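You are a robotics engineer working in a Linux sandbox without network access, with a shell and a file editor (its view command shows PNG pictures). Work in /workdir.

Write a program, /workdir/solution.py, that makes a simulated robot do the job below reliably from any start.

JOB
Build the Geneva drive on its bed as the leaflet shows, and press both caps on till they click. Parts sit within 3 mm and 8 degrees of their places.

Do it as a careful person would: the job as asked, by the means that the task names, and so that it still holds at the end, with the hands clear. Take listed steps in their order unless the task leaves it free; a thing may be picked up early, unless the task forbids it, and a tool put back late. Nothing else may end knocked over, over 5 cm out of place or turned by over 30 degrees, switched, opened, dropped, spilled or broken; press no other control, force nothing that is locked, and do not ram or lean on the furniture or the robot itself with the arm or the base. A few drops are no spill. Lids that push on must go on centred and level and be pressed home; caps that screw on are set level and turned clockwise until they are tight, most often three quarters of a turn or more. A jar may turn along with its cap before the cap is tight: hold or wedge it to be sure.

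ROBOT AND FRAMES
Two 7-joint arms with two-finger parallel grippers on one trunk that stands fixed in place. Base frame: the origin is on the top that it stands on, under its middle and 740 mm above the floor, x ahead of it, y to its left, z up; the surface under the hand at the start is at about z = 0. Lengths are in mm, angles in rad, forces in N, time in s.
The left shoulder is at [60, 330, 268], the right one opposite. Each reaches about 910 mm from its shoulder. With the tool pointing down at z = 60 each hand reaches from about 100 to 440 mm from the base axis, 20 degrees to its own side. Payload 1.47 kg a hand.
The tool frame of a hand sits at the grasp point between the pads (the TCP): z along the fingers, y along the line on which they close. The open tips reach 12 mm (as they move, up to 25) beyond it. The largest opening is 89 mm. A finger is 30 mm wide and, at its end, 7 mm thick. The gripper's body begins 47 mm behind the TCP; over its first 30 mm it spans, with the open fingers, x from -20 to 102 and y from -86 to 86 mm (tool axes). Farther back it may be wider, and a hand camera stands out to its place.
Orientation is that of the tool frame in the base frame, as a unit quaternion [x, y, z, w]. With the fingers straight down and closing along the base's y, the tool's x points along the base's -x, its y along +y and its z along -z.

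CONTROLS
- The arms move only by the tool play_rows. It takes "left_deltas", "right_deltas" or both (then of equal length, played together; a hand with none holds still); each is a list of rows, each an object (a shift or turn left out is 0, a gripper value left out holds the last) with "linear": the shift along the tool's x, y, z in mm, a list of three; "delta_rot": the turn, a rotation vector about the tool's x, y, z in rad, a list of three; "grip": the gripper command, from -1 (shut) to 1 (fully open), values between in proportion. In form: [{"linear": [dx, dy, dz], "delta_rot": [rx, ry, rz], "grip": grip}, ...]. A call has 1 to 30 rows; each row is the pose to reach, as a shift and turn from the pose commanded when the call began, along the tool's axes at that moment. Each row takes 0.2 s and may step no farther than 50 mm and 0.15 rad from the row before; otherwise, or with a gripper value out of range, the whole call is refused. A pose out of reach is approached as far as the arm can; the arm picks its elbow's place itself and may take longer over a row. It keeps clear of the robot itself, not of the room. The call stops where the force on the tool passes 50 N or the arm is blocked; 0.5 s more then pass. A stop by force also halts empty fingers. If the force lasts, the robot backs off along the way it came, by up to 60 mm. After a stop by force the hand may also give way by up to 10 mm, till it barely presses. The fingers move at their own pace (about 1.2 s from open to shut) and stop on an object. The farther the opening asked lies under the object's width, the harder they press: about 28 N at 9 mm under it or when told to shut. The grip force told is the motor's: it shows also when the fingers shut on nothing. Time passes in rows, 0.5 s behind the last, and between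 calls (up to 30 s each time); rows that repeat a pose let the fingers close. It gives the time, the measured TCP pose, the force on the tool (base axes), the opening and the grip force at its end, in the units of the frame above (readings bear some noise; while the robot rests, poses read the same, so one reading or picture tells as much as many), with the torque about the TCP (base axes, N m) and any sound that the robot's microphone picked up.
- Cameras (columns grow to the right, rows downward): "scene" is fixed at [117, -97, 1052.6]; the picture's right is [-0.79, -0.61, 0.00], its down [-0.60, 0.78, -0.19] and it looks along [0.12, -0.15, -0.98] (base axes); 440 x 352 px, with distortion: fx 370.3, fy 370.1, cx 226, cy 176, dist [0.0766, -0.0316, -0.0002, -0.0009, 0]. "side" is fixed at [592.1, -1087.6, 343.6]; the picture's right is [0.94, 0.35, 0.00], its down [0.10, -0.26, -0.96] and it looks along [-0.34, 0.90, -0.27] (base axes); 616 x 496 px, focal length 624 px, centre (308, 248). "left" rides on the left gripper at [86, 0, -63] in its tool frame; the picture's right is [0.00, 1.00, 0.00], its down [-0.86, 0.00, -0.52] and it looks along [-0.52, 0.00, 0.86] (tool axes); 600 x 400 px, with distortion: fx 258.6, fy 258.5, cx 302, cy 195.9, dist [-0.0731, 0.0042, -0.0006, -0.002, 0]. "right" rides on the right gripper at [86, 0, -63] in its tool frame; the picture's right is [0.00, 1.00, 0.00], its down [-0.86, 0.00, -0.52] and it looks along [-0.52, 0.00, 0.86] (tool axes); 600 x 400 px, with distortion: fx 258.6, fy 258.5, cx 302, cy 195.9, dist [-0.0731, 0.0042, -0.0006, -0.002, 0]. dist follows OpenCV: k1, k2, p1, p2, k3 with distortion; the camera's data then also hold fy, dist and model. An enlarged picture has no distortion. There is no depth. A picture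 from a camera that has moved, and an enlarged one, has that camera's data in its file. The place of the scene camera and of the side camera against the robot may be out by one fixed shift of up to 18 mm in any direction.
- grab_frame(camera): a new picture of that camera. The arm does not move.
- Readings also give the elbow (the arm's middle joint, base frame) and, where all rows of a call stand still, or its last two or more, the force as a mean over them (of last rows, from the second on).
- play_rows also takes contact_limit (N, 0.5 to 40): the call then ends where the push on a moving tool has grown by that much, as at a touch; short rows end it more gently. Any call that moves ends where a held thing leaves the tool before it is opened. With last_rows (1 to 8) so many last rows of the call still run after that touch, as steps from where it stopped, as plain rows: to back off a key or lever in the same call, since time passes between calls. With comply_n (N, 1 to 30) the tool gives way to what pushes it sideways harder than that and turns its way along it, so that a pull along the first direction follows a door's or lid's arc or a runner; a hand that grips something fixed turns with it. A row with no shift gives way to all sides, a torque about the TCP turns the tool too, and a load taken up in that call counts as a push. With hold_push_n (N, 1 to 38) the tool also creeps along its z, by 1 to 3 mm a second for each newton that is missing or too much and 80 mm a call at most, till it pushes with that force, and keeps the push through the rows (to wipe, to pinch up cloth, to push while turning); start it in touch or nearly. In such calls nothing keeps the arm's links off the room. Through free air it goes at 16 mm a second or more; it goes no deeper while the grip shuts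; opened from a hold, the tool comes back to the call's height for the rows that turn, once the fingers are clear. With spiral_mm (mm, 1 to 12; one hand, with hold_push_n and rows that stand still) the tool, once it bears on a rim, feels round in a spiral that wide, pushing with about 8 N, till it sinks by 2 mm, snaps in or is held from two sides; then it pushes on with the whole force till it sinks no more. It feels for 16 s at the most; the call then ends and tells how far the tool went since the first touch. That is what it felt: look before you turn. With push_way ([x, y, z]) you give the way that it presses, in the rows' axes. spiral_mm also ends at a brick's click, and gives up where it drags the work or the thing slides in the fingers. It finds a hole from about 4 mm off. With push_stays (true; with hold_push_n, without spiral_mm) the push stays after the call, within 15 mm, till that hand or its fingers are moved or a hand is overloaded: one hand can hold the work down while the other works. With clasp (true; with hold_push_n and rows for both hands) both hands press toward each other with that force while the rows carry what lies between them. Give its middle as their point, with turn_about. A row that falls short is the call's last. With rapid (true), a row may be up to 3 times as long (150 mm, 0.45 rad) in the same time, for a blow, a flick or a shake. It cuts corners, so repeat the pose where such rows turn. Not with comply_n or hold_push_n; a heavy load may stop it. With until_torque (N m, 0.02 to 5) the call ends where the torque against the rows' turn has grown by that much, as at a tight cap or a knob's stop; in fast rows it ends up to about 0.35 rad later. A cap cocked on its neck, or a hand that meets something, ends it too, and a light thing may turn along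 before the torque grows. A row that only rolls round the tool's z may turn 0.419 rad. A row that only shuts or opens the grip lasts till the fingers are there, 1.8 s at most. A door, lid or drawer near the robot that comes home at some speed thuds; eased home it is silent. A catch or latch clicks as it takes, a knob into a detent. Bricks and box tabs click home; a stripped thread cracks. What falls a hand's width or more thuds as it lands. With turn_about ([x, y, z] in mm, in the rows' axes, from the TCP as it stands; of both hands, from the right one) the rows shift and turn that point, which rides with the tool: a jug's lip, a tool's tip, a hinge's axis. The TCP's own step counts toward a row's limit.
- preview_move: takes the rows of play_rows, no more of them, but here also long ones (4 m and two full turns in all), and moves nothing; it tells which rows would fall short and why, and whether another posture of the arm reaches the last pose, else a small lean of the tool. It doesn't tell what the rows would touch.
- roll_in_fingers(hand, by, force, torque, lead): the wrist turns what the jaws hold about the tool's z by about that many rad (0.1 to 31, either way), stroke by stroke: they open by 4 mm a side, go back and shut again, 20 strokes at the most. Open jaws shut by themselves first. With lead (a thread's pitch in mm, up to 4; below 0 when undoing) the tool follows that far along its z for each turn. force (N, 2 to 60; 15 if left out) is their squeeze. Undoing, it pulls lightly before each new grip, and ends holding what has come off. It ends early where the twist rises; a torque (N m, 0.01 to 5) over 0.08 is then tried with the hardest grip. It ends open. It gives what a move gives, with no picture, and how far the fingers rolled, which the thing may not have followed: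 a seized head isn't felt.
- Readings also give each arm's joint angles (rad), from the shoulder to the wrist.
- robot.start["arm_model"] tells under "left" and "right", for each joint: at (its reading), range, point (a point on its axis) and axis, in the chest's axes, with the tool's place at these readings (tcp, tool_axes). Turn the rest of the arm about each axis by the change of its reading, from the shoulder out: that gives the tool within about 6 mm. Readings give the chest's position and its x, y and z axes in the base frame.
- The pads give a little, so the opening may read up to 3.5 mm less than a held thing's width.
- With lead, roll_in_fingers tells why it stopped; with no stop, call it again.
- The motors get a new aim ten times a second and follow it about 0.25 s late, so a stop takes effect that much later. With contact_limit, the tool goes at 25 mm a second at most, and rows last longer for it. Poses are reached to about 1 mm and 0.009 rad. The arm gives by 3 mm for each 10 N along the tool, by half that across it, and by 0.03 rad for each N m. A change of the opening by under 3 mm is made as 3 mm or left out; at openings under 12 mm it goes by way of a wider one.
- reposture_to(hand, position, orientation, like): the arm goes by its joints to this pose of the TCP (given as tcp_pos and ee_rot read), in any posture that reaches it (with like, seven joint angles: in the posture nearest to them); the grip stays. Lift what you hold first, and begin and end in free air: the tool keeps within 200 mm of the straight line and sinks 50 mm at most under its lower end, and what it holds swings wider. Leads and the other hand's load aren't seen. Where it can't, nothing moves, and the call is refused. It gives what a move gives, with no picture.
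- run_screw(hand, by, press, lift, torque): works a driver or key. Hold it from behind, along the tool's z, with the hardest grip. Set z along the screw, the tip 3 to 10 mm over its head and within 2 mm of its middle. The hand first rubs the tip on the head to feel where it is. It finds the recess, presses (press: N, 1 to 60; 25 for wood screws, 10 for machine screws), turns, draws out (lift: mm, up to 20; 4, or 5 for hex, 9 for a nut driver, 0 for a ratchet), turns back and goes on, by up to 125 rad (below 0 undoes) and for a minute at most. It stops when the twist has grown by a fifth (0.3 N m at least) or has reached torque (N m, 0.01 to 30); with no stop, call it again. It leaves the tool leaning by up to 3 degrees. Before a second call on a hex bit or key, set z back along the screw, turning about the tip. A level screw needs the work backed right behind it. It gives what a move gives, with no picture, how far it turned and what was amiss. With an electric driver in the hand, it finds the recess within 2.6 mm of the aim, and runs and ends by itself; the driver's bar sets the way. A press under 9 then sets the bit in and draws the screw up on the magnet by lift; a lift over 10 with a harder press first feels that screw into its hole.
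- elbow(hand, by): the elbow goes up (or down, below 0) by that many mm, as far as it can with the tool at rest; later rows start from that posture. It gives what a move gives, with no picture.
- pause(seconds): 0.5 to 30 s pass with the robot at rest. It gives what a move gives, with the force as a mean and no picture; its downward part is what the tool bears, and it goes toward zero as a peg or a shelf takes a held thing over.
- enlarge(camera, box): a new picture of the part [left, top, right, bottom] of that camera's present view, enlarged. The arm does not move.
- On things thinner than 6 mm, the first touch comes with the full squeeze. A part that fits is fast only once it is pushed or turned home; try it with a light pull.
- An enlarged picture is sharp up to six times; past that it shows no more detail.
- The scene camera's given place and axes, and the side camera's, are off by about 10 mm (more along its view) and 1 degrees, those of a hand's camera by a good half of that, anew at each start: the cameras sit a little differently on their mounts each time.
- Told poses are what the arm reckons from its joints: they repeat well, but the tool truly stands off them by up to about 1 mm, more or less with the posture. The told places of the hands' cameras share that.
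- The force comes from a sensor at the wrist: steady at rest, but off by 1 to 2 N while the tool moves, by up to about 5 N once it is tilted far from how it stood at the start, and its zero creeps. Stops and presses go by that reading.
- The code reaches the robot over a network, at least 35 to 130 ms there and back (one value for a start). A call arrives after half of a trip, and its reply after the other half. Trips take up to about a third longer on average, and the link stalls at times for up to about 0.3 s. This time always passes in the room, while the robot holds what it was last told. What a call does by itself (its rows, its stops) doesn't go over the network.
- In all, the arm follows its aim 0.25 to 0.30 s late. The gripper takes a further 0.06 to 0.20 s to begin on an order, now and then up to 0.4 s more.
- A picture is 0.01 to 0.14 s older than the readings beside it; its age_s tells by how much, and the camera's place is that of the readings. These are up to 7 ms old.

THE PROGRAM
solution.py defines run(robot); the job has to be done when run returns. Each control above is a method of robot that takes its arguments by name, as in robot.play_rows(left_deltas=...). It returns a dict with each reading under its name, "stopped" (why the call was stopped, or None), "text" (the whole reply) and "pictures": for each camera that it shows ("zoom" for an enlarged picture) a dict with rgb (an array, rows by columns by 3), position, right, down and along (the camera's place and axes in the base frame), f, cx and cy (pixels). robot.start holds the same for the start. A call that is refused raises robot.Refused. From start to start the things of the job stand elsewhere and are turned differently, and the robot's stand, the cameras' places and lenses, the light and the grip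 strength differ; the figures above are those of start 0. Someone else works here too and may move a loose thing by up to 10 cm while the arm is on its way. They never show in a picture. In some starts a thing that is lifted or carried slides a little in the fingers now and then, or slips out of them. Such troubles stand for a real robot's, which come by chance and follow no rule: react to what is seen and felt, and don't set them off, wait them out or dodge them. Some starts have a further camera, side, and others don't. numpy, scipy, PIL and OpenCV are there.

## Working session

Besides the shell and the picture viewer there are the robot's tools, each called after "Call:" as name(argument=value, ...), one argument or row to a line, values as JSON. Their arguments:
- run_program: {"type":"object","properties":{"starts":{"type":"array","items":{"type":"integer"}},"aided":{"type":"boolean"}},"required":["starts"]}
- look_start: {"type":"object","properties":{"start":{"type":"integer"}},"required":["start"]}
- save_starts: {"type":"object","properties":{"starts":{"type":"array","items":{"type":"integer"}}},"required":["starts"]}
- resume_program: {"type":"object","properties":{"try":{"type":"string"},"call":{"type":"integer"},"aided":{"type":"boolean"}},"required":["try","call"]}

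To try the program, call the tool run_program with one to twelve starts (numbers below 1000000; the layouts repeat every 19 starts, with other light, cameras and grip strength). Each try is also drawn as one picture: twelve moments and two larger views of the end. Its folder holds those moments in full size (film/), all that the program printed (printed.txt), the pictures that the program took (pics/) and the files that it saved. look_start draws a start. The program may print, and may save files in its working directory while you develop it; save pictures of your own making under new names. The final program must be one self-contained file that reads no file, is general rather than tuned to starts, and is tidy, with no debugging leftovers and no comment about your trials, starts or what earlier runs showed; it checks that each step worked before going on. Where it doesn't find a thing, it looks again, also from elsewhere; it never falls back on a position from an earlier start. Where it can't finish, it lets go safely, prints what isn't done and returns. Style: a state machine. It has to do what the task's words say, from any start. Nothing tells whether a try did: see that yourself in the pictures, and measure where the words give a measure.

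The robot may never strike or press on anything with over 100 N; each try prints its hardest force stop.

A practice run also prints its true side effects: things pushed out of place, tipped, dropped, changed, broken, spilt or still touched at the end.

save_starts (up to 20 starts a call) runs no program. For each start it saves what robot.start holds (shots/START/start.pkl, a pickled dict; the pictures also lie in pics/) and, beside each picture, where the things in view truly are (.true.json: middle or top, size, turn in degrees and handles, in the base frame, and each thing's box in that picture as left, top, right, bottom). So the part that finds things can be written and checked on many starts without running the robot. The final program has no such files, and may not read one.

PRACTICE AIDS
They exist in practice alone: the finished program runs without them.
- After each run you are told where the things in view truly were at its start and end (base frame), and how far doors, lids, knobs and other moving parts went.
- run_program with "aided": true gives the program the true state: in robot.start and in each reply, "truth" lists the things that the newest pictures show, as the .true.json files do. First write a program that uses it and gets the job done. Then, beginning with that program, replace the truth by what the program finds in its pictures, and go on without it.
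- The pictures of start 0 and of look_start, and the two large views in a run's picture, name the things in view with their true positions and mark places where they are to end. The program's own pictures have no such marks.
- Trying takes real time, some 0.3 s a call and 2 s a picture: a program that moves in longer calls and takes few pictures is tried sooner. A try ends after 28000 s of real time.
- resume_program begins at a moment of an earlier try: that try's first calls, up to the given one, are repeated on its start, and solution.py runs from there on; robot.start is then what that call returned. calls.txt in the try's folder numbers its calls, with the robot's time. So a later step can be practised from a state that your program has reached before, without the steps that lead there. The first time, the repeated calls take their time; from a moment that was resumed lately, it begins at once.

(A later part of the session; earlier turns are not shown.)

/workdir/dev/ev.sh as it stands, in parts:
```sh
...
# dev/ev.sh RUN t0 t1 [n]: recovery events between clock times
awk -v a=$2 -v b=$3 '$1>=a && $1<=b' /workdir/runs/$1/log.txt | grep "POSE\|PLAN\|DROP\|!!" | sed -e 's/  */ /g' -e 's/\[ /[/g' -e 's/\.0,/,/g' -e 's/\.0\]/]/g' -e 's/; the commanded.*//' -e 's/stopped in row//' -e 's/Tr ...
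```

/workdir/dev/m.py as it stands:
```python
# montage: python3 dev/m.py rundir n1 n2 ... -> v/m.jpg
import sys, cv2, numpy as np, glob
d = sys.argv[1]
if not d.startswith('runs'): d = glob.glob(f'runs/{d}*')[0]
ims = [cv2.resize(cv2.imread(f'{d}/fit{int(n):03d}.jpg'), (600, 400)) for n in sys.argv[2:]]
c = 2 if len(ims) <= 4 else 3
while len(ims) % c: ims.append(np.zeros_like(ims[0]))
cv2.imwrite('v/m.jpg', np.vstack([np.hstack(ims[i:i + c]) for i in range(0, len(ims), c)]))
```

```bash
cd /workdir; ls runs/034_start131; grep -n -i "force\|blocked" runs/034_start131/log.txt | cut -c1-250 | head; grep -n -i "stop" runs/034_start131/calls.txt | head -5; cat dev/wrap.py
```

```text
calls.txt
film
film.png
fit001.jpg
fit002.jpg
fit002.pkl
fit003.jpg
fit003.pkl
fit004.jpg
fit004.pkl
fit005.jpg
fit005.pkl
fit006.jpg
fit006.pkl
fit007.jpg
fit007.pkl
fit008.jpg
fit009.jpg
fit009.pkl
fit010.jpg
fit010.pkl
fit011.jpg
fit011.pkl
fit012.jpg
fit012.pkl
fit013.jpg
fit013.pkl
fit014.jpg
fit014.pkl
fit015.jpg
fit015.pkl
fit016.jpg
fit016.pkl
fit017.jpg
fit017.pkl
fit018.jpg
fit018.pkl
fit019.jpg
fit019.pkl
fit020.jpg
fit020.pkl
fit021.jpg
fit021.pkl
fit022.jpg
fit022.pkl
fit023.jpg
fit023.pkl
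fit024.jpg
fit024.pkl
fit025.jpg
fit025.pkl
fit026.jpg
fit026.pkl
fit027.jpg
fit027.pkl
fit028.jpg
fit028.pkl
fit029.jpg
fit029.pkl
fit030.jpg
fit030.pkl
fit031.jpg
fit031.pkl
fit032.jpg
fit032.pkl
fit033.jpg
fit033.pkl
fit034.jpg
fit034.pkl
fit035.jpg
fit035.pkl
fit036.jpg
fit036.pkl
fit037.jpg
fit037.pkl
fit038.jpg
fit038.pkl
fit039.jpg
fit039.pkl
fit040.jpg
fit040.pkl
fit041.jpg
fit041.pkl
fit042.jpg
fit042.pkl
fit043.jpg
fit043.pkl
fit044.jpg
fit044.pkl
fit045.jpg
fit045.pkl
fit046.jpg
fit046.pkl
fit047.jpg
fit047.pkl
fit048.jpg
fit048.pkl
fit049.jpg
fit049.pkl
fit050.jpg
fit050.pkl
fit051.jpg
fit051.pkl
fit052.jpg
fit052.pkl
fit053.jpg
fit053.pkl
fit054.jpg
fit054.pkl
fit055.jpg
fit055.pkl
fit056.jpg
fit056.pkl
fit057.jpg
fit057.pkl
fit058.jpg
fit058.pkl
fit059.jpg
fit059.pkl
fit060.jpg
fit060.pkl
fit061.jpg
fit061.pkl
fit062.jpg
fit062.pkl
fit063.jpg
fit063.pkl
fit064.jpg
fit064.pkl
fit065.jpg
fit065.pkl
fit066.jpg
fit066.pkl
fit067.jpg
fit067.pkl
fit068.jpg
fit068.pkl
fit069.jpg
fit069.pkl
fit070.jpg
fit070.pkl
fit071.jpg
fit071.pkl
fit072.jpg
fit072.pkl
fit073.jpg
fit073.pkl
fit074.jpg
fit074.pkl
fit075.jpg
fit075.pkl
fit076.jpg
fit076.pkl
fit077.jpg
fit077.pkl
fit078.jpg
fit078.pkl
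fit079.jpg
fit079.pkl
fit080.jpg
fit080.pkl
fit081.jpg
fit081.pkl
fit082.jpg
fit082.pkl
fit083.jpg
fit083.pkl
fit084.jpg
fit084.pkl
fit085.jpg
fit085.pkl
fit086.jpg
fit086.pkl
fit087.jpg
fit087.pkl
fit088.jpg
fit088.pkl
fit089.jpg
fit089.pkl
fit090.jpg
fit090.pkl
fit091.jpg
fit091.pkl
fit092.jpg
fit092.pkl
fit093.jpg
fit093.pkl
fit094.jpg
fit094.pkl
fit095.jpg
fit095.pkl
fit096.jpg
fit096.pkl
fit097.jpg
fit097.pkl
fit098.jpg
fit098.pkl
fit099.jpg
fit099.pkl
fit100.jpg
fit100.pkl
fit101.jpg
fit101.pkl
fit102.jpg
fit102.pkl
fit103.jpg
fit103.pkl
fit104.jpg
fit104.pkl
fit105.jpg
fit105.pkl
fit106.jpg
fit106.pkl
fit107.jpg
fit107.pkl
fit108.jpg
fit108.pkl
fit109.jpg
fit109.pkl
fit110.jpg
fit110.pkl
fit111.jpg
fit111.pkl
fit112.jpg
fit112.pkl
fit113.jpg
fit113.pkl
fit114.jpg
fit114.pkl
fit115.jpg
fit115.pkl
fit116.jpg
fit116.pkl
fit117.jpg
fit117.pkl
fit118.jpg
fit118.pkl
fit119.jpg
fit119.pkl
log.txt
pics
printed.txt
solution.py
stock001.pkl
stock008.pkl
86: 126.5 #97    play r 17 [-1.6 -0.2 16.5] {'comply_n': 1, 'contact_limit': 5} p [ 440.3 -187.6   43.1] F [-0.7 -0.4  0.8] T [5. 1. 1.] o 25.9  stopped in row 16 (right hand): the force on the tool passed its limit at 96 N (the readings are from aft
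89: 127.4 #99    play r 2 [ 0.  0. -0.]  p [ 441.1 -187.5   41.3] F [-5.9 -2.2 15.3] T [1. 0. 3.] o 36.7  stopped in row 1 (right hand): the force on the tool passed its limit at 77 N (the readings are from after the stop) {'stops so far': '2, the ha


# ======== dev wrapper
import pickle, time, traceback
np.set_printoptions(precision=1, suppress=True, linewidth=250)
LOG = open("log.txt", "w"); SHOTS = []; CTX = dict(clock=0, call=0, truth=None, state="", B=None, n=0)
_print = print
def print(*a, **k):
    if k or not str(a[0])[:5].isupper(): _print(*a, **k)
def log(*a): print(f"{CTX['clock']:6.1f} #{CTX['call']}", *a, file=LOG, flush=True)
NM = {'bed':'drive bed','star wheel':'star wheel','crank wheel':'crank wheel','dial':'index dial','handle':'crank handle','pointer':'dial pointer','tall collar':'tall collar','short collar':'short collar','cap':'post cap','roller':'pin roller'}
KNOWN = ("clock", "text", "pictures", "stopped", "truth", "chest position", "chest axes")
T0 = time.time()
def guard():
    if CTX["clock"] > 3000 or CTX["call"] > 2500 or time.process_time() > 1500: log("GUARD"); raise SystemError("dev guard")
def rel():
    B = CTX["B"]; p = B.bench.held
    if not p or CTX["state"] not in ("insert", "release", "align"): return ""
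    pose = B.arm.tool_pose(CTX["r"]) @ p.local; d = pose[:3, 3] - p.home[:3, 3]
    return f"rel {d @ pointing_down(yaw_of(B.arm.pose)) * (1, 1, -1)} {np.degrees(rotvec(pose @ inv(B.goal())))}"
class Spy:
    def __init__(s, r): s._r = r; s.start = r.start; s.Refused = r.Refused
    def __getattr__(s, name):
        f = getattr(s._r, name)
        def call(**k):
            r = f(**k); guard(); CTX["call"] += 1; CTX["r"] = r; CTX["clock"] = r.get("clock", CTX["clock"])
            if r.get("truth"): CTX["truth"] = r["truth"]
            if name == "enlarge": return r
            if name == "preview_move":
                if "fall short" in r["text"]: log("   PREV", r["text"][r["text"].find("("):][:150])
                return r
            h = k.get("hand") or ("left" if "left_deltas" in k else "right" if "right_deltas" in k else CTX["B"].arm.side)
            rows = k.get(h + "_deltas", [])
            extra = {a: b for a, b in r.items() if a not in KNOWN and not a.startswith(("left_", "right_")) and "allow a turn" not in a}
            opts = {a: b for a, b in k.items() if "deltas" not in a and a not in ("hand", "position", "orientation", "like", "push_way")}
            g = lambda key: np.array(r.get(h + key, []))
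            log("  ", name[:4], h[0], len(rows), np.array(rows[-1]["linear"]) if rows else "", opts or "", "p", g("_tcp_pos"), "F", g("_mean force") if h + "_mean force" in r else g("_ft_force"), "T", g("_ft_torque") * 100, "o", g("_opening"), f"q {g('_joint angles')[:6]}" if abs(g("_joint angles")[[2, 4]]).max() > 0.6 else "", (r.get("stopped") or "").replace("; the commanded pose is now the measured one", "").replace("the force on the tool changed by as much as was asked", "LIMIT"), {a: b for a, b in extra.items() if "stopped" not in a} or "", rel())
            return r
        return call
def truth_err(kind, pose):
    T = [t for t in CTX["truth"] or [] if t["name"] == NM.get(kind.name)]
    if not T: return ""
    m = apply(pose, kind.shape.middle); t = min(T, key=lambda t: norm(m - t["centre"]))
    dy = np.degrees(wrap(yaw_of(pose) - np.radians(t["yaw"]) - np.pi * (kind in (CRANK_KIND, HANDLE_KIND)), kind.period)) if kind.period else 0
    return f"err {m - t['centre']} {dy:.1f} tilt {t['tilt']}"
def keep(view, kind, pose, p, sc, others, a, k):
    CTX["n"] += 1
    im = np.ascontiguousarray(np.clip(view.rgb, 0, 255).astype(np.uint8)[:, :, ::-1]); raw = cv2.imencode(".png", im)[1]
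    for q in view.edges(kind.shape, p, 6, others)[1]: cv2.circle(im, tuple(np.round(q * 16).astype(int)), 14, (0, 255, 0), -1, cv2.LINE_AA, 4)
    cv2.putText(im, f"{CTX['n']} {CTX['state']} {kind.name} {sc:.2f}", (5, 22), 0, 0.75, (255, 255, 0), 2); cv2.imwrite(f"fit{CTX['n']:03d}.jpg", im)
    B = CTX["B"]
    pickle.dump(dict(raw=raw, cam=view.pose, f=view.f, centre=view.centre, kind=kind.name, start=pose, pose=p, args=a, kw=k, state=CTX["state"], truth=CTX["truth"], tool=B.arm.pose if B.arm else None, opening=B.arm.opening if B.arm else None,
                     others=[(next((n for n, v in globals().items() if v is s and n.isupper()), "FINGERS"), at) for s, at in others]), open(f"fit{CTX['n']:03d}.pkl", "wb"))
_match = match
def match(view, kind, pose, others, *a, **k):
    t = time.process_time(); sc, p = _match(view, kind, pose, others, *a, **k)
    log(f"  fit{CTX['n'] + 1} {kind.name} {sc:.2f} moved", apply(p, kind.shape.middle) - apply(pose, kind.shape.middle), np.degrees(rotvec(p @ inv(pose))), truth_err(kind, p), f"{time.process_time() - t:.1f}s")
    keep(view, kind, pose, p, sc, others, a, k)
    return sc, p
_find_pose = find_pose
def tr(kind): return [(q["centre"], q["tilt"]) for q in CTX["truth"] or [] if q["name"] == NM[kind.name]]
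def pack(view): return dict(raw=cv2.imencode(".jpg", np.ascontiguousarray(np.clip(view.rgb, 0, 255).astype(np.uint8)[:, :, ::-1]), [cv2.IMWRITE_JPEG_QUALITY, 98])[1], cam=view.pose, f=view.f, centre=view.centre)
def named(others): return [(next((n for n, v in globals().items() if v is s and n.isupper()), "FINGERS"), at) for s, at in others]
def find_pose(looks, kind, near, reach):
    place = apply(near, kind.shape.middle); t = time.process_time(); sc, p = _find_pose(looks, kind, near, reach)
    for view, others in looks: keep(view, kind, flat(*place - kind.shape.middle), p, sc, others, (reach,), {})
    pickle.dump(dict(last=CTX["n"], count=len(looks), place=place, reach=reach, kind=kind.name, truth=CTX["truth"]), open(f"exam{CTX['n']:03d}.pkl", "wb"))
    log(f"  POSE{CTX['n']} {kind.name} {sc:.2f}", "at", apply(p, kind.shape.middle), f"tilt {np.degrees(np.arccos(p[2, 2].clip(-1, 1))):.0f}", "true", tr(kind), f"{time.process_time() - t:.1f}s")
    return sc, p
_leads = leads
def leads(bench, view, part):
    r = _leads(bench, view, part); log(f"  LEADS{CTX['n']}", part.kind.name, "last", part.last_place[:2].round(), " ".join(f"{s:.2f}{p[:2].round()}" for s, p in r), "true", tr(part.kind))
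    pickle.dump(dict(**pack(view), truth=CTX["truth"], part=bench.parts.index(part), last=part.last_place, state=snapshot(bench)), open(f"wide{CTX['n']:03d}.pkl", "wb"))
    return r
def snapshot(bench):
    return dict(things=[(t.pose if t.known else None, t.doubt, t.fitted, t.handled, t.strayed, t.missed_at) for t in (bench.bed, bench.block, bench.leaflet, *bench.parts)], arms=[(a.pose, a.joints, a.opening) for a in bench.arms])
_plan = Planner.plan
def plan(self):
    t = time.process_time(); r = _plan(self)
    if r is None or not r.final:
        log("  PLAN", None if r is None else f"stage pick tilt {np.degrees(np.arccos(-(self.part.pose @ r.grasp)[2, 2].clip(-1, 1))):.0f} end tilt {np.degrees(np.arccos(-(r.goal @ r.grasp)[2, 2].clip(-1, 1))):.0f} part {np.degrees(np.arccos(r.goal[2, 2].clip(-1, 1))):.0f}", f"{time.process_time() - t:.1f}s")
        pickle.dump(dict(part=self.bench.parts.index(self.part), state=snapshot(self.bench)), open(f"plan{CTX['call']:04d}.pkl", "wb"))
    return r
Planner.plan = plan
DROPS = 0
if DROPS:
    MOST_STEPS = 900
    _carry = Builder.carry; DONE = set()
    def carry(self):
        part, arm = self.part, self.arm
        rng = np.random.default_rng([int(abs(self.bench.bed.pose[0, 3]) * 100), self.bench.parts.index(part)])
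        if part in DONE or rng.random() > DROPS * (2 if part.kind in (POINTER_KIND, CAP_KIND, HANDLE_KIND) else 0.7): return _carry(self)
        DONE.add(part)
        goal = self.tool_for(self.goal(), self.bench.cruise + 10 - part.home[2, 3])
        way = next(self.bench.room(arm).routes(goal, arm.opening, part), [])
        share = rng.choice([0, rng.random()])
        arm.play(way[:int(len(way) * share)])
        big = part.kind in (STAR_KIND, CRANK_KIND, DIAL_KIND)
        tilt = rng.uniform(0, 0.3 if big else 0.8); a = rng.uniform(0, TAU)
        to = nudged(arm.pose, np.r_[0, 0, 10, tilt * np.cos(a), tilt * np.sin(a), 0], part.middle)
        if self.bench.room(arm).gap(to, arm.opening + 10, part) > 3 and self.bench.room(arm).reaches(to): arm.move(to)
        arm.grip(arm.opening + 14); log("  DROP", part.kind.name, f"{share:.2f} {tilt:.2f}", part.middle)
        raise Trouble("dropped for a test")
    Builder.carry = carry
_fit_mount = fit_mount
def fit_mount(*a):
    r = _fit_mount(*a); log("  mount", r[0][:3, 3], np.degrees(rotvec(r[0])), "misfit", r[2], truth_err(BED_KIND, r[1])); return r
_take_stock = take_stock
def take_stock(bench, view, wanted, doubt):
    before = snapshot(bench); old = {t: t.local for t in wanted}; _take_stock(bench, view, wanted, doubt); wanted = [t for t in wanted if t.local is None or t.local is not old[t]]; CTX["n"] += 1; cv2.imwrite(f"fit{CTX['n']:03d}.jpg", np.clip(view.rgb, 0, 255).astype(np.uint8)[:, :, ::-1])
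    pickle.dump(dict(**pack(view), truth=CTX["truth"], doubt=doubt, wanted=len(old), state=before), open(f"stock{CTX['n']:03d}.pkl", "wb"))
    log(f"  stock{CTX['n']}", "; ".join(t.kind.name + " " + (truth_err(t.kind, t.pose)[4:].replace(" tilt 0", "") or str(t.middle) if t.known else "MISSING " + str([(q["centre"], q["tilt"]) for q in CTX["truth"] or [] if q["name"] == NM[t.kind.name]])) for t in wanted))
def traced(name):
    f = getattr(Builder, name)
    def g(self):
        CTX["state"] = name; CTX["B"] = self
        extra = ""
        if name == "approach": extra = f"{self.plan.arm.side} pick {self.plan.arm.linkage.polar(self.part.pose @ self.plan.grasp)[[1, 3, 5]] * (1, 57.3, 57.3)} place {self.plan.arm.linkage.polar(self.plan.goal @ self.plan.grasp)[[1, 3]] * (1, 57.3)}"
        log(name.upper(), self.part.kind.name if self.part else "", extra)
        try: return f(self)
        except Exception as e: log("!!", type(e).__name__, e); raise
    setattr(Builder, name, g)
for s in State:
    traced(s.name.lower())
_run = run
def run(robot):
    CTX["truth"] = robot.start.get("truth"); _run(Spy(robot)); log("END", time.process_time())
```

```bash
cd /workdir; sed -n 72,100p runs/034_start131/log.txt | cut -c1-420
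```

```text
 107.8 #83 ALIGN short collar 
 109.1 #84    play r 1 [-0.8  0.9 11. ]  p [ 443.7 -186.9  114. ] F [-0.3 -0.1  0.1] T [ 3. -5.  1.] o 25.6    rel [ 0.6  0.6 72.9] [ 0.2 -0.3  0. ]
 110.0 #86    play r 1 [-0.5 -0.6  3.9] {'contact_limit': 5} p [ 442.7 -186.2  109.5] F [0.3 0.2 0.2] T [-2.  4.  3.] o 25.6    rel [-0.1 -0.4 68.4] [-0.2  0.1  0.2]
 110.0 #87   fit17 short collar 0.91 moved [-0.   0.2  0.2] [ 0.2 -0.  -0.4] err [ 0.7 -0.2  0.6] 0.0 tilt 1 0.1s
 110.0 #88   fit18 bed 0.71 moved [0.1 0.4 0. ] [ 0.  0. -0.] err [ 1.  -0.5  1.5] 0.0 tilt 0 0.1s
 110.0 #88 INSERT short collar 
 111.5 #89    play r 2 [0.2 0.4 4.6] {'contact_limit': 5} p [ 443.7 -187.1  105.2] F [ 0.  -0.2  0.1] T [3. 2. 2.] o 25.6    rel [ 0.   0.9 64.3] [-0.   0.  -0.3]
 114.2 #90    play r 15 [-0.1  0.  14.3] {'comply_n': 1, 'contact_limit': 8} p [ 443.4 -186.5   99. ] F [-0.1  0.2 -0.4] T [-2.  0.  2.] o 25.6  stopped in row 11 (right hand): LIMIT; the commanded pose now lies on the row's line, as far along as the tool got  rel [ 0.2  0.2 58.1] [ 0.1  0.1 -0.2]
 115.5 #91    play r 3 [ 0.1 -0.  -8.9]  p [ 443.5 -186.7  107.8] F [ 0.5 -0.3 -0.4] T [3. 8. 2.] o 25.6    rel [ 0.1  0.5 66.9] [-0.   0.  -0.2]
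 115.5 #92   fit19 short collar 0.90 moved [ 0.3 -0.3  0.7] [-2.3  4.9  0.5] err [-0.3 -1.   0.6] 0.0 tilt 5 0.1s
 115.5 #93   fit20 bed 0.71 moved [-0.1 -0.4  0. ] [-0.  0. -0.] err [ 0.8 -0.8  1.5] 0.0 tilt 0 0.1s
 116.9 #94    play r 2 [-2.4 -1.   3.6] {'contact_limit': 5} p [ 440.9 -187.   104.5] F [-0.1 -0.6  0.1] T [ 8. -1.  3.] o 25.6    rel [ 0.1 -0.2 64.4] [-0.1  0.1 -0.2]
 120.5 #95    play r 15 [-1.4 -0.2 14.3] {'comply_n': 1, 'contact_limit': 8} p [ 440.4 -187.5   89.8] F [ 0.1 -0.1 -0.4] T [1. 2. 2.] o 25.6    rel [-0.7 -0.1 49.7] [-0.1  0.2 -0.2]
 122.8 #96    play r 8 [-3.6 -0.5 36.5] {'comply_n': 1, 'contact_limit': 12} p [ 440.9 -187.5   53.7] F [ 0.   0.  -0.3] T [-1.  0.  3.] o 25.6    rel [-0.3  0.2 13.6] [-0.1  0.2 -0.2]
 126.5 #97    play r 17 [-1.6 -0.2 16.5] {'comply_n': 1, 'contact_limit': 5} p [ 440.3 -187.6   43.1] F [-0.7 -0.4  0.8] T [5. 1. 1.] o 25.9  stopped in row 16 (right hand): the force on the tool passed its limit at 96 N (the readings are from after the stop) {'stops so far': '1, the hardest at 96 N'} rel [-0.9 -0.2  2.9] [-0.1  0.4 -0.2]
 126.5 #98   fit21 short collar 0.89 moved [ 0.4  0.3 -1.1] [-1.1  0.7  0.3] err [-0.4 -0.8  0.9] 0.0 tilt 0 0.1s
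 126.5 #98 RELEASE short collar 
 127.4 #99    play r 2 [ 0.  0. -0.]  p [ 441.1 -187.5   41.3] F [-5.9 -2.2 15.3] T [1. 0. 3.] o 36.7  stopped in row 1 (right hand): the force on the tool passed its limit at 77 N (the readings are from after the stop) {'stops so far': '2, the hardest at 96 N'} rel [0.3 0.3 0. ] [-1.2  0.9  0.1]
 129.0 #100    play r 5 [  7.2   1.  -72.6]  p [ 440.3 -187.3  114.8] F [ 0.1  0.4 -0.1] T [-5.  2.  2.] o 25.9   {'stops so far': '2, the hardest at 96 N'} 
 129.0 #100 CHECK short collar 
 130.8 #101    play r 2 [ 0. -0.  0.]  p [ 440.6 -187.2  114.8] F [ 0.1  0.2 -0. ] T [-4.  0.  2.] o 88.9   {'stops so far': '2, the hardest at 96 N'} 
 130.8 #102   fit22 bed 0.75 moved [-0.2  0.3  0. ] [0. 0. 0.] err [ 1.7 -0.6  1.5] 0.0 tilt 0 0.1s
 130.8 #103   fit23 short collar 0.81 moved [ 0.2 -0.4  0.9] [-0.2  0.4 -0.3] err [1.  0.1 0.9] 0.0 tilt 0 0.1s
 130.8 #103 CHOOSE short collar 
 130.8 #103 APPROACH tall collar right pick [630.8 -21.    0. ] place [469.9  18. ]
 134.6 #105    play r 11 [ 208.8 -277.9   15.9]  p [457.6 160.2 115.9] F [0.  0.3 0.1] T [-5. -1.  2.] o 88.9   {'stops so far': '2, the hardest at 96 N'} 
 134.6 #106   fit24 tall collar 0.73 moved [-1.1 -1.7  0. ] [-0.   0.  -0.6] err [ 0.7 -0.3 -0.5] 0.0 tilt 0 0.1s
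 134.6 #106   fit25 roller 0.34 moved [-6.8 -5.1  0. ] [-0.  -0.   7.8] err [100.   94.3   0. ] 0.0 tilt 0 0.0s
 134.6 #106   fit26 cap 0.33 moved [-5.5  0.   0. ] [ 0.   0.  -8.8] err [-110.8    5.4   -0.5] 0.0 tilt 0 0.1s
```

```bash
cd /workdir; grep -H "passed its limit" runs/*/log.txt | sed 's/(the readings are from after the stop)//; s/runs.//; s/.log.txt//' | cut -c1-260 | head -30; cat src/15_parts.py src/17_kinds.py
```

```text
018_start4: 135.8 #103    play l 16 [-5.6 -0.1 14.6] {'comply_n': 1, 'contact_limit': 5} p [333.6  35.   45.2] F [ 0.1 -0.8  0.4] T [15. -4.  5.] o 26.0 q5 -1.2 stopped in row 15 (left hand): the force on the tool passed its limit at 63 N  {'stops so far': '1,
028_start45:1853.4 #1254    play l 8 [ -6.7  -5.6 116.1]  p [395.1 585.2 277.8] F [-1.6  0.7 -5.1] T [ -6. -21.  -6.] o 88.8  stopped in row 6 (left hand): the force on the tool passed its limit at 69 N  {'stops so far': '1, the hardest at 69 N'} 
028_start45:1853.4 #1254 !! Trouble stopped in row 6 (left hand): the force on the tool passed its limit at 69 N ; the commanded pose is now the measured one
034_start131: 126.5 #97    play r 17 [-1.6 -0.2 16.5] {'comply_n': 1, 'contact_limit': 5} p [ 440.3 -187.6   43.1] F [-0.7 -0.4  0.8] T [5. 1. 1.] o 25.9  stopped in row 16 (right hand): the force on the tool passed its limit at 96 N  {'stops so far': '1, the 
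034_start131: 127.4 #99    play r 2 [ 0.  0. -0.]  p [ 441.1 -187.5   41.3] F [-5.9 -2.2 15.3] T [1. 0. 3.] o 36.7  stopped in row 1 (right hand): the force on the tool passed its limit at 77 N  {'stops so far': '2, the hardest at 96 N'} rel [0.3 0.3 0. ] [-1.


def star_outline(pitch=70.0, tip=60.6, slot=6.55, root=34.4, lock=25.2):
    """Six slots, with an arc between each two that rests against the crank's lock disc."""
    lock_end = np.arccos((pitch ** 2 + lock ** 2 - tip ** 2) / (2 * pitch * lock))
    end = (tip ** 2 - slot ** 2) ** 0.5
    finger = np.vstack([[(end, -slot)], arc(root, 0, slot, -TAU / 4, -3 * TAU / 4, 0.3), [(end, slot)]])
    sector = np.vstack([arc(pitch, 0, lock, np.pi + lock_end, np.pi - lock_end), finger @ spin((0, 0, TAU / 12))[:2, :2].T])
    return np.vstack([sector @ spin((0, 0, k * TAU / 6))[:2, :2].T for k in range(6)])


def lock_outline(radius=24.5, pitch=70.0, cut=61.5):
    """The lock disc, cut away on the pin's side."""
    at_disc = np.arccos((pitch ** 2 + radius ** 2 - cut ** 2) / (2 * pitch * radius))
    at_cut = np.arcsin(radius * np.sin(at_disc) / cut)
    return np.vstack([arc(0, 0, radius, np.pi + at_disc, 3 * np.pi - at_disc),
                      arc(-pitch, 0, cut, at_cut, -at_cut, 0.05)[1:-1]])


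def collar(height):
    return Shape(Prism(circle(12.9), 0, height, 0.75, circle(6.25), 1.25))


def hex_end(z):
    return Prism(hexagon(20), z, z + 10, 1.25, circle(6.25), 0.4)


CRANK_POST, STAR_POST, SOCKET = -52.8, 17.2, 88.0
BED = Shape(Prism(rectangle(212, 130, corner=10), 3, 14.2),
            Prism(circle(6, CRANK_POST), 15, 76, 1.8), Prism(circle(6, STAR_POST), 15, 76, 1.8),
            Prism(rectangle(24, 24, SOCKET, corner=1.5), 15, 30, 0.8, rectangle(12.6, 12.6, SOCKET), 1.4))
SHORT_COLLAR, TALL_COLLAR = collar(8), collar(17)
CRANK = Shape(Prism(circle(44), 0, 8, 0.8), Prism(lock_outline(), 8, 19, 0.8), Prism(circle(3, -35), 8, 20, 1.0),
              Prism(circle(12), 18.9, 33, 0.6), hex_end(33))
ROLLER = Shape(Prism(circle(5.9), 0, 10, 0.5, circle(3.2), 0.8))
STAR = Shape(Prism(star_outline(), 0, 8, 0.5), Prism(circle(14), 8, 24, 0.6), hex_end(24))
HANDLE = Shape(Prism(np.vstack([arc(0, 0, 16, -1.76, 1.76), arc(-32, 0, 10, 1.76, TAU - 1.76)]), 0, 10, 0.8,
                     hexagon(20.6), 1.25), Prism(circle(7, -32), 10, 40, 2.5, under=(0,)))
DIAL = Shape(Prism(circle(25), 0, 10, 0.8, hexagon(20.6), 1.25))
POINTER = Shape(Prism(rectangle(11.9, 11.9), 0, 46),
                Prism([(6, 6), (-6, 6), (-43, 1), (-43, -1), (-6, -6), (6, -6)], 46, 51, 0.5))
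BLOCK = Shape(Prism(rectangle(90, 50, -20), 0, 22, 1.0))
CAP = Shape(Prism(circle(9.9), 0, 15, 2.0, under=(0.6, circle(6.1), 1.4)))
LEAFLET = Shape(Prism(rectangle(420, 305, 0, 152.5), -3, 0))
LEAFLET_LEAN = frame((0, 0, 0), spin((TAU / 6, 0, 0)))


@dataclass(frozen=True)
class Grip:
    """Where the jaws may close on a part, in its own frame."""

    width: float
    low: float
    high: float
    yaws: tuple = tuple(np.arange(24) * TAU / 24)
    x: float = 0.0

    @property
    def middle(self):
        return np.array([self.x, 0, (self.low + self.high) / 2])


def pinch(low, high, x=0.0):
    """A grip on a part's lower and upper faces."""
    return Grip(high - low, low, high, (0, np.pi), x)


@dataclass(frozen=True, eq=False)
class Kind:
    """A kind of part: how it looks from above, where it belongs on the bed, and how it is held."""

    name: str
    shape: Shape
    spot: tuple             # radii of a patch that it covers and of one that covers it
    period: float = 0.0     # the least turn that leaves it looking the same; 0 if it is round
    grips: tuple = ()
    tint: tuple = ()        # its redness, yellowness and brightness against the bench's wood
    hue: str = "any"        # narrows the search for it in a wide picture
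    sides: tuple = ()       # the ways, in its own frame, that may point down when it has fallen over
    pinches: tuple = ()     # further grips for when it has
    reversible: bool = False
    steady: float = 0.6     # from how steep a lean it falls back on its foot
    rest: float = 0.0       # the height of its foot before it is fitted

    def turns(self, step):
        return np.arange(0, self.period, step) if self.period else np.zeros(1)

    @property
    def flips(self):
        """Its frame as it is and, if either end may be up, turned over."""
        return [np.eye(4), frame(2 * self.shape.middle, spin((np.pi, 0, 0)))][:1 + self.reversible]


WOOD, SHADE, GREEN = (0, 0, 0), (0.03, 0.05, -0.4), (-0.45, -0.27, -0.32)
COPPER, PALE, BLACK = (0.24, 0.14, -0.4), (-0.28, -0.39, 0.55), (-0.12, -0.2, -1.1)
GOLD, YELLOW, RED = (0.03, 0.59, -0.1), (-0.08, 0.7, 0.2), (0.8, -0.15, -0.46)
FOOT, RIM, TOP = (0, 0, -1), (1, 0, 0), (0, 0, 1)

BED_KIND = Kind("bed", BED, (60, 122), TAU)
STAR_KIND = Kind("star wheel", STAR, (32, 61), TAU / 6, (Grip(28, 8, 24),), GOLD)
CRANK_KIND = Kind("crank wheel", CRANK, (38, 46), TAU, (Grip(24, 19, 33),), PALE)
DIAL_KIND = Kind("dial", DIAL, (24, 27), TAU / 6, (Grip(50, 0, 10),), PALE)
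HANDLE_KIND = Kind("handle", HANDLE, (15, 34), TAU, (Grip(32, 0, 10, (0, np.pi)), Grip(14, 16, 38, x=-32)), RED,
                   sides=((-0.19, 0.98, 0.11), (-0.19, -0.98, 0.11), (0.57, 0, 0.82)), pinches=(pinch(0, 10), pinch(0, 40, -32)))
POINTER_KIND = Kind("pointer", POINTER, (12, 30), TAU, (Grip(12, 33, 51, (0, np.pi)), Grip(12, 18, 46, (TAU / 4, -TAU / 4))),
                    YELLOW, "yellow", ((0, 1, 0), (0, -1, 0), (-46, 0, -37), RIM, TOP), (pinch(46, 51, -25), pinch(0, 51)),
                    steady=0.02, rest=8)
TALL_KIND = Kind("tall collar", TALL_COLLAR, (12, 17), 0, (Grip(26, 1, 17),), COPPER, "any", (RIM,), (pinch(0, 17),), reversible=True)
SHORT_KIND = Kind("short collar", SHORT_COLLAR, (12, 15), 0, (Grip(26, 0, 8),), COPPER, "any", (RIM,), (pinch(0, 8),), reversible=True)
CAP_KIND = Kind("cap", CAP, (9, 13), 0, (Grip(20, 1, 13),), BLACK, "black", (RIM, TOP), (pinch(0, 15),))
ROLLER_KIND = Kind("roller", ROLLER, (5, 8), 0, (Grip(12, 1, 10),), BLACK, "black", (RIM,), (pinch(0, 10),), reversible=True)
BLOCK_KIND = Kind("pointer block", BLOCK, (25, 52), TAU)
LEAFLET_KIND = Kind("leaflet", LEAFLET, (0, 0), TAU)
LOOKALIKES = {CAP_KIND, TALL_KIND, SHORT_KIND, ROLLER_KIND}
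SEARCH_ORDER = ({BED_KIND}, {STAR_KIND}, {CRANK_KIND}, {DIAL_KIND}, {HANDLE_KIND}, {POINTER_KIND}, LOOKALIKES)
```

```bash
cd /workdir; python3 dev/m.py 034_start131 17 19 21 23
```

```text
(no output)
```

View /workdir/v/m.jpg

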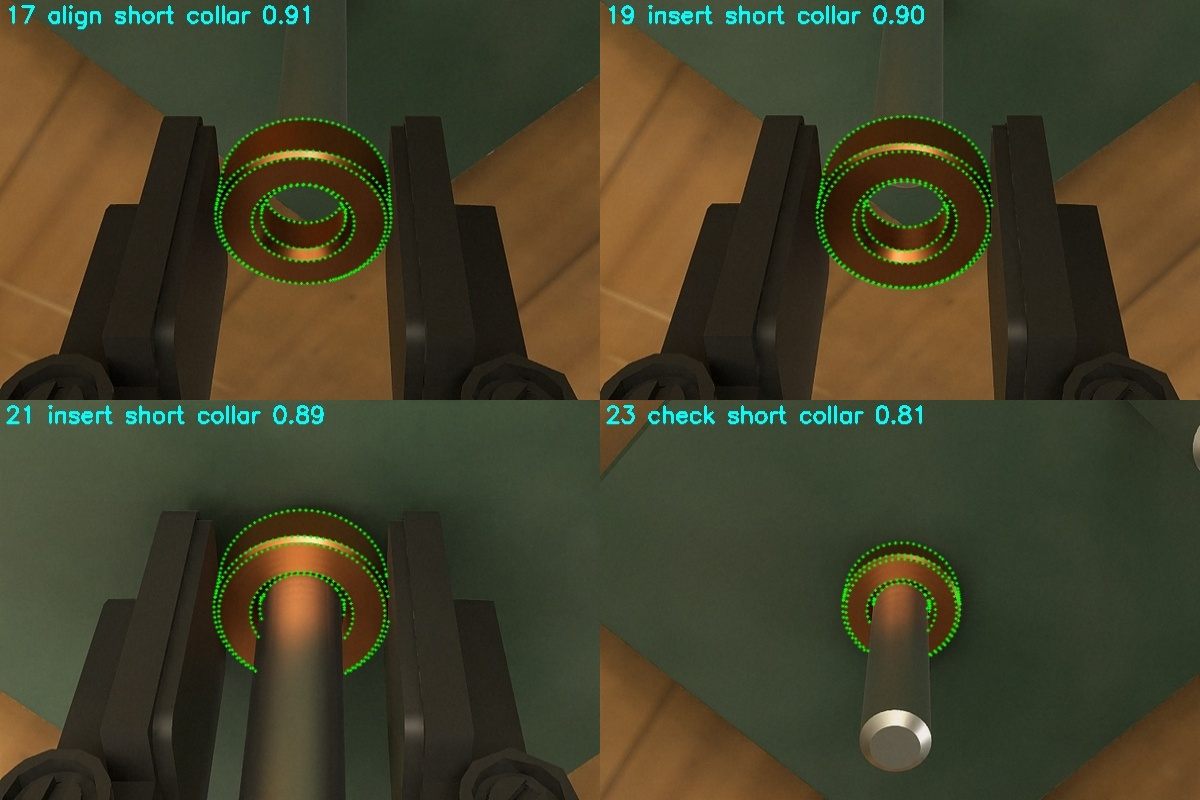

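```bash
cd /workdir; grep -H "LIMIT" runs/0[23]*/log.txt | grep -v comply | grep -v "limit': 3}" | grep -v "limit': 2.5}" | sed 's/runs.//; s/.log.txt//; s/; the commanded.*//' | cut -c1-220 | head -20; echo; grep -h -A8 " PRESS " runs/034_start131/log.txt | cut -c1-200 | head -12; grep -B6 -A3 "passed its limit" runs/018_start4/log.txt | cut -c1-330
```

```text
021_start5: 666.1 #582    play r 20 [-13.4   0.   77.2] {'contact_limit': 4} p [ 365.3 -203.2  101.1] F [ 0.1 -0.3  0.3] T [6. 4. 2.] o 19.9  stopped in row 12 (right hand): LIMIT
023_start23: 460.7 #268    play r 7 [-1.2  1.4 96.1] {'contact_limit': 5} p [268.4   8.1  39.4] F [-0.3 -0.2  1.3] T [7. 7. 3.] o 36.7  stopped in row 7 (right hand): LIMIT
023_start23: 503.4 #292    play r 7 [-2.2  1.5 97. ] {'contact_limit': 5} p [268.    8.3  39.3] F [ 0.5 -0.5  0. ] T [9. 6. 5.] o 37.1 q5 -0.9 stopped in row 7 (right hand): LIMIT
023_start37:1526.1 #950    play r 7 [-0.5  0.  84.9] {'contact_limit': 5} p [344.7   4.5  43. ] F [0.5 0.7 1.4] T [-7. -2.  3.] o 36.9  stopped in row 7 (right hand): LIMIT
023_start37:1574.8 #976    play r 7 [-0.1 -0.9 85.5] {'contact_limit': 5} p [344.3   2.8  42.8] F [-0.2  0.1  1.7] T [-8. -1.  6.] o 37.2  stopped in row 7 (right hand): LIMIT
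023_start37:1639.1 #1008    play l 7 [-0.5  0.8 84.6] {'contact_limit': 5} p [347.3   5.4  43.1] F [-0.2 -0.5  0.6] T [14. -5.  3.] o 36.3 q5 0.9 stopped in row 7 (left hand): LIMIT
023_start37:1679.4 #1032    play l 7 [ 0.   0.7 85.1] {'contact_limit': 5} p [346.3   2.9  42.9] F [-0.3 -0.8  0.3] T [10. -8.  5.] o 36.9  stopped in row 7 (left hand): LIMIT
023_start37:1725.4 #1058    play l 7 [-0.9  0.3 84.8] {'contact_limit': 5} p [351.3   5.8  43.1] F [-0.9 -0.7  1.1] T [20. -7.  8.] o 36.9  stopped in row 7 (left hand): LIMIT
023_start37:1770.4 #1083    play l 7 [ 0.1  0.  85.3] {'contact_limit': 5} p [352.3   6.6  43.1] F [-0.5 -0.7  0.8] T [10. -2.  6.] o 36.9  stopped in row 7 (left hand): LIMIT
023_start37:1811.8 #1108    play l 7 [-0.2  0.6 85.1] {'contact_limit': 5} p [345.7   3.1  43.3] F [-0.4 -0.6  0.4] T [ 8. -1.  4.] o 36.3  stopped in row 7 (left hand): LIMIT
024_start46: 559.2 #376    play r 8 [  0.2   0.8 109.2] {'contact_limit': 5} p [528.6 146.2  30.8] F [-0.4  0.3  0.8] T [ 0. -9. -1.] o 60.8  stopped in row 8 (right hand): LIMIT

 455.5 #375 PRESS cap 
 457.1 #376    play r 2 [-0.  0.  0.]  p [ 441.1 -187.   131.1] F [ 0.2  0.6 -0.2] T [-8.  5.  1.] o 0.0   {'stops so far': '2, the hardest at 96 N'} 
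 457.9 #377    play r 1 [ 1.4 -0.   2.5]  p [ 442.2 -186.7  128.8] F [ 0.3  0.3 -0.1] T [-6.  5.  0.] o 0.0   {'stops so far': '2, the hardest at 96 N'} 
 459.2 #378    play r 3 [ 0.3  0.2 14.2] {'contact_limit': 5} p [ 442.6 -186.8  114.2] F [0.5 1.  0. ] T [-16.   7.   1.] o 0.0   {'stops so far': '2, the hardest at 96 N'} 
 460.9 #379    play r 6 [-0.1 -0.  11.6] {'contact_limit': 3} p [ 443.  -186.6  107.6] F [0.3 0.6 1. ] T [-10.   7.   1.] o 0.0  stopped in row 6 (right hand): LIMIT; the commanded pose now lies on th
 463.1 #380    play r 8 [ 0.  0. -0.] {'hold_push_n': 10} p [ 443.3 -186.6  107.3] F [-3.2 -0.6  9.9] T [-14.  19.   0.] o 0.0   {'stops so far': '2, the hardest at 96 N'} 
 465.4 #381    play r 8 [ 0. -0.  0.] {'hold_push_n': 20} p [ 443.2 -186.6  107.1] F [-6.4 -2.3 19.1] T [-17.  30.   0.] o 0.0   {'stops so far': '2, the hardest at 96 N'} 
 467.6 #382    play r 8 [0. 0. 0.] {'hold_push_n': 30} p [ 443.3 -186.6  106.3] F [-12.   -3.3  29.3] T [-21.  51.  -1.] o 0.0   {'heard': 'snap', 'stops so far': '2, the hardest at 96 N'} 
 468.9 #383    play r 3 [ -0.1  -0.1 -35. ]  p [ 442.  -186.9  127.3] F [0.1 0.5 0.4] T [-10.   2.   0.] o 0.0   {'stops so far': '2, the hardest at 96 N'} 
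--
 500.5 #410 PRESS cap 
 502.1 #411    play r 2 [-0.  0.  0.]  p [ 509.6 -199.9  131.5] F [0.4 0.3 0.1] T [-7.  4.  0.] o 0.0   {'stops so far': '2, the hardest at 96 N'} 
 125.7 #98   fit24 short collar 0.76 moved [-0.  -0.1  0. ] [ 0.3  0.2 -0.2] err [-0.  -0.4 -0.2] 0.0 tilt 1 0.1s
 125.7 #99   fit25 bed 0.70 moved [-0.  -0.1 -0.2] [ 0.  -0.1 -0. ] err [ 1.1 -0.7  1.8] 0.3 tilt 0 0.1s
 127.1 #100    play l 2 [-2.1  0.4  4.9] {'contact_limit': 5} p [334.5  34.7 106.2] F [-0.2 -0.1 -0.5] T [ 2. -4.  2.] o 25.5    rel [ 0.2 -0.2 62.9] [-0.   0.2 -0.3]
 127.1 #100 INSERT short collar 
 129.9 #101    play l 11 [-3.9 -0.1 10.2] {'comply_n': 1, 'contact_limit': 14} p [333.8  34.6  96.4] F [ 0.  -0.2 -0.5] T [ 3. -2.  3.] o 25.5    rel [-0.3  0.4 53.1] [-0.   0.2 -0.3]
 132.2 #102    play l 9 [-14.4  -0.2  37.5] {'comply_n': 1, 'contact_limit': 12} p [334.1  35.   55.9] F [ 0.  -0.2 -0.4] T [ 3. -1.  1.] o 25.5 q5 -0.9   rel [-0.3 -0.2 12.6] [-0.1  0.1 -0.1]
 135.8 #103    play l 16 [-5.6 -0.1 14.6] {'comply_n': 1, 'contact_limit': 5} p [333.6  35.   45.2] F [ 0.1 -0.8  0.4] T [15. -4.  5.] o 26.0 q5 -1.2 stopped in row 15 (left hand): the force on the tool passed its limit at 63 N (the readings are from after the stop) {'stops so far': '1, the hardest at 63 N'} rel [-0.6 -0.   1.9]
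 135.8 #103 RELEASE short collar 
 137.2 #104    play l 2 [-0.  0. -0.]  p [333.8  34.8  43.9] F [-0.2  0.   0.7] T [ 4. -1.  2.] o 37.3 q5 -1.2  {'stops so far': '1, the hardest at 63 N'} rel [-0.4  0.2  0.6] [-0.1  0.2 -0.1]
 138.8 #105    play l 5 [ 26.1   0.4 -68.2]  p [333.5  34.6 117.1] F [ 0.1  0.  -0.4] T [ 0. -1.  0.] o 37.3   {'stops so far': '1, the hardest at 63 N'} 
```

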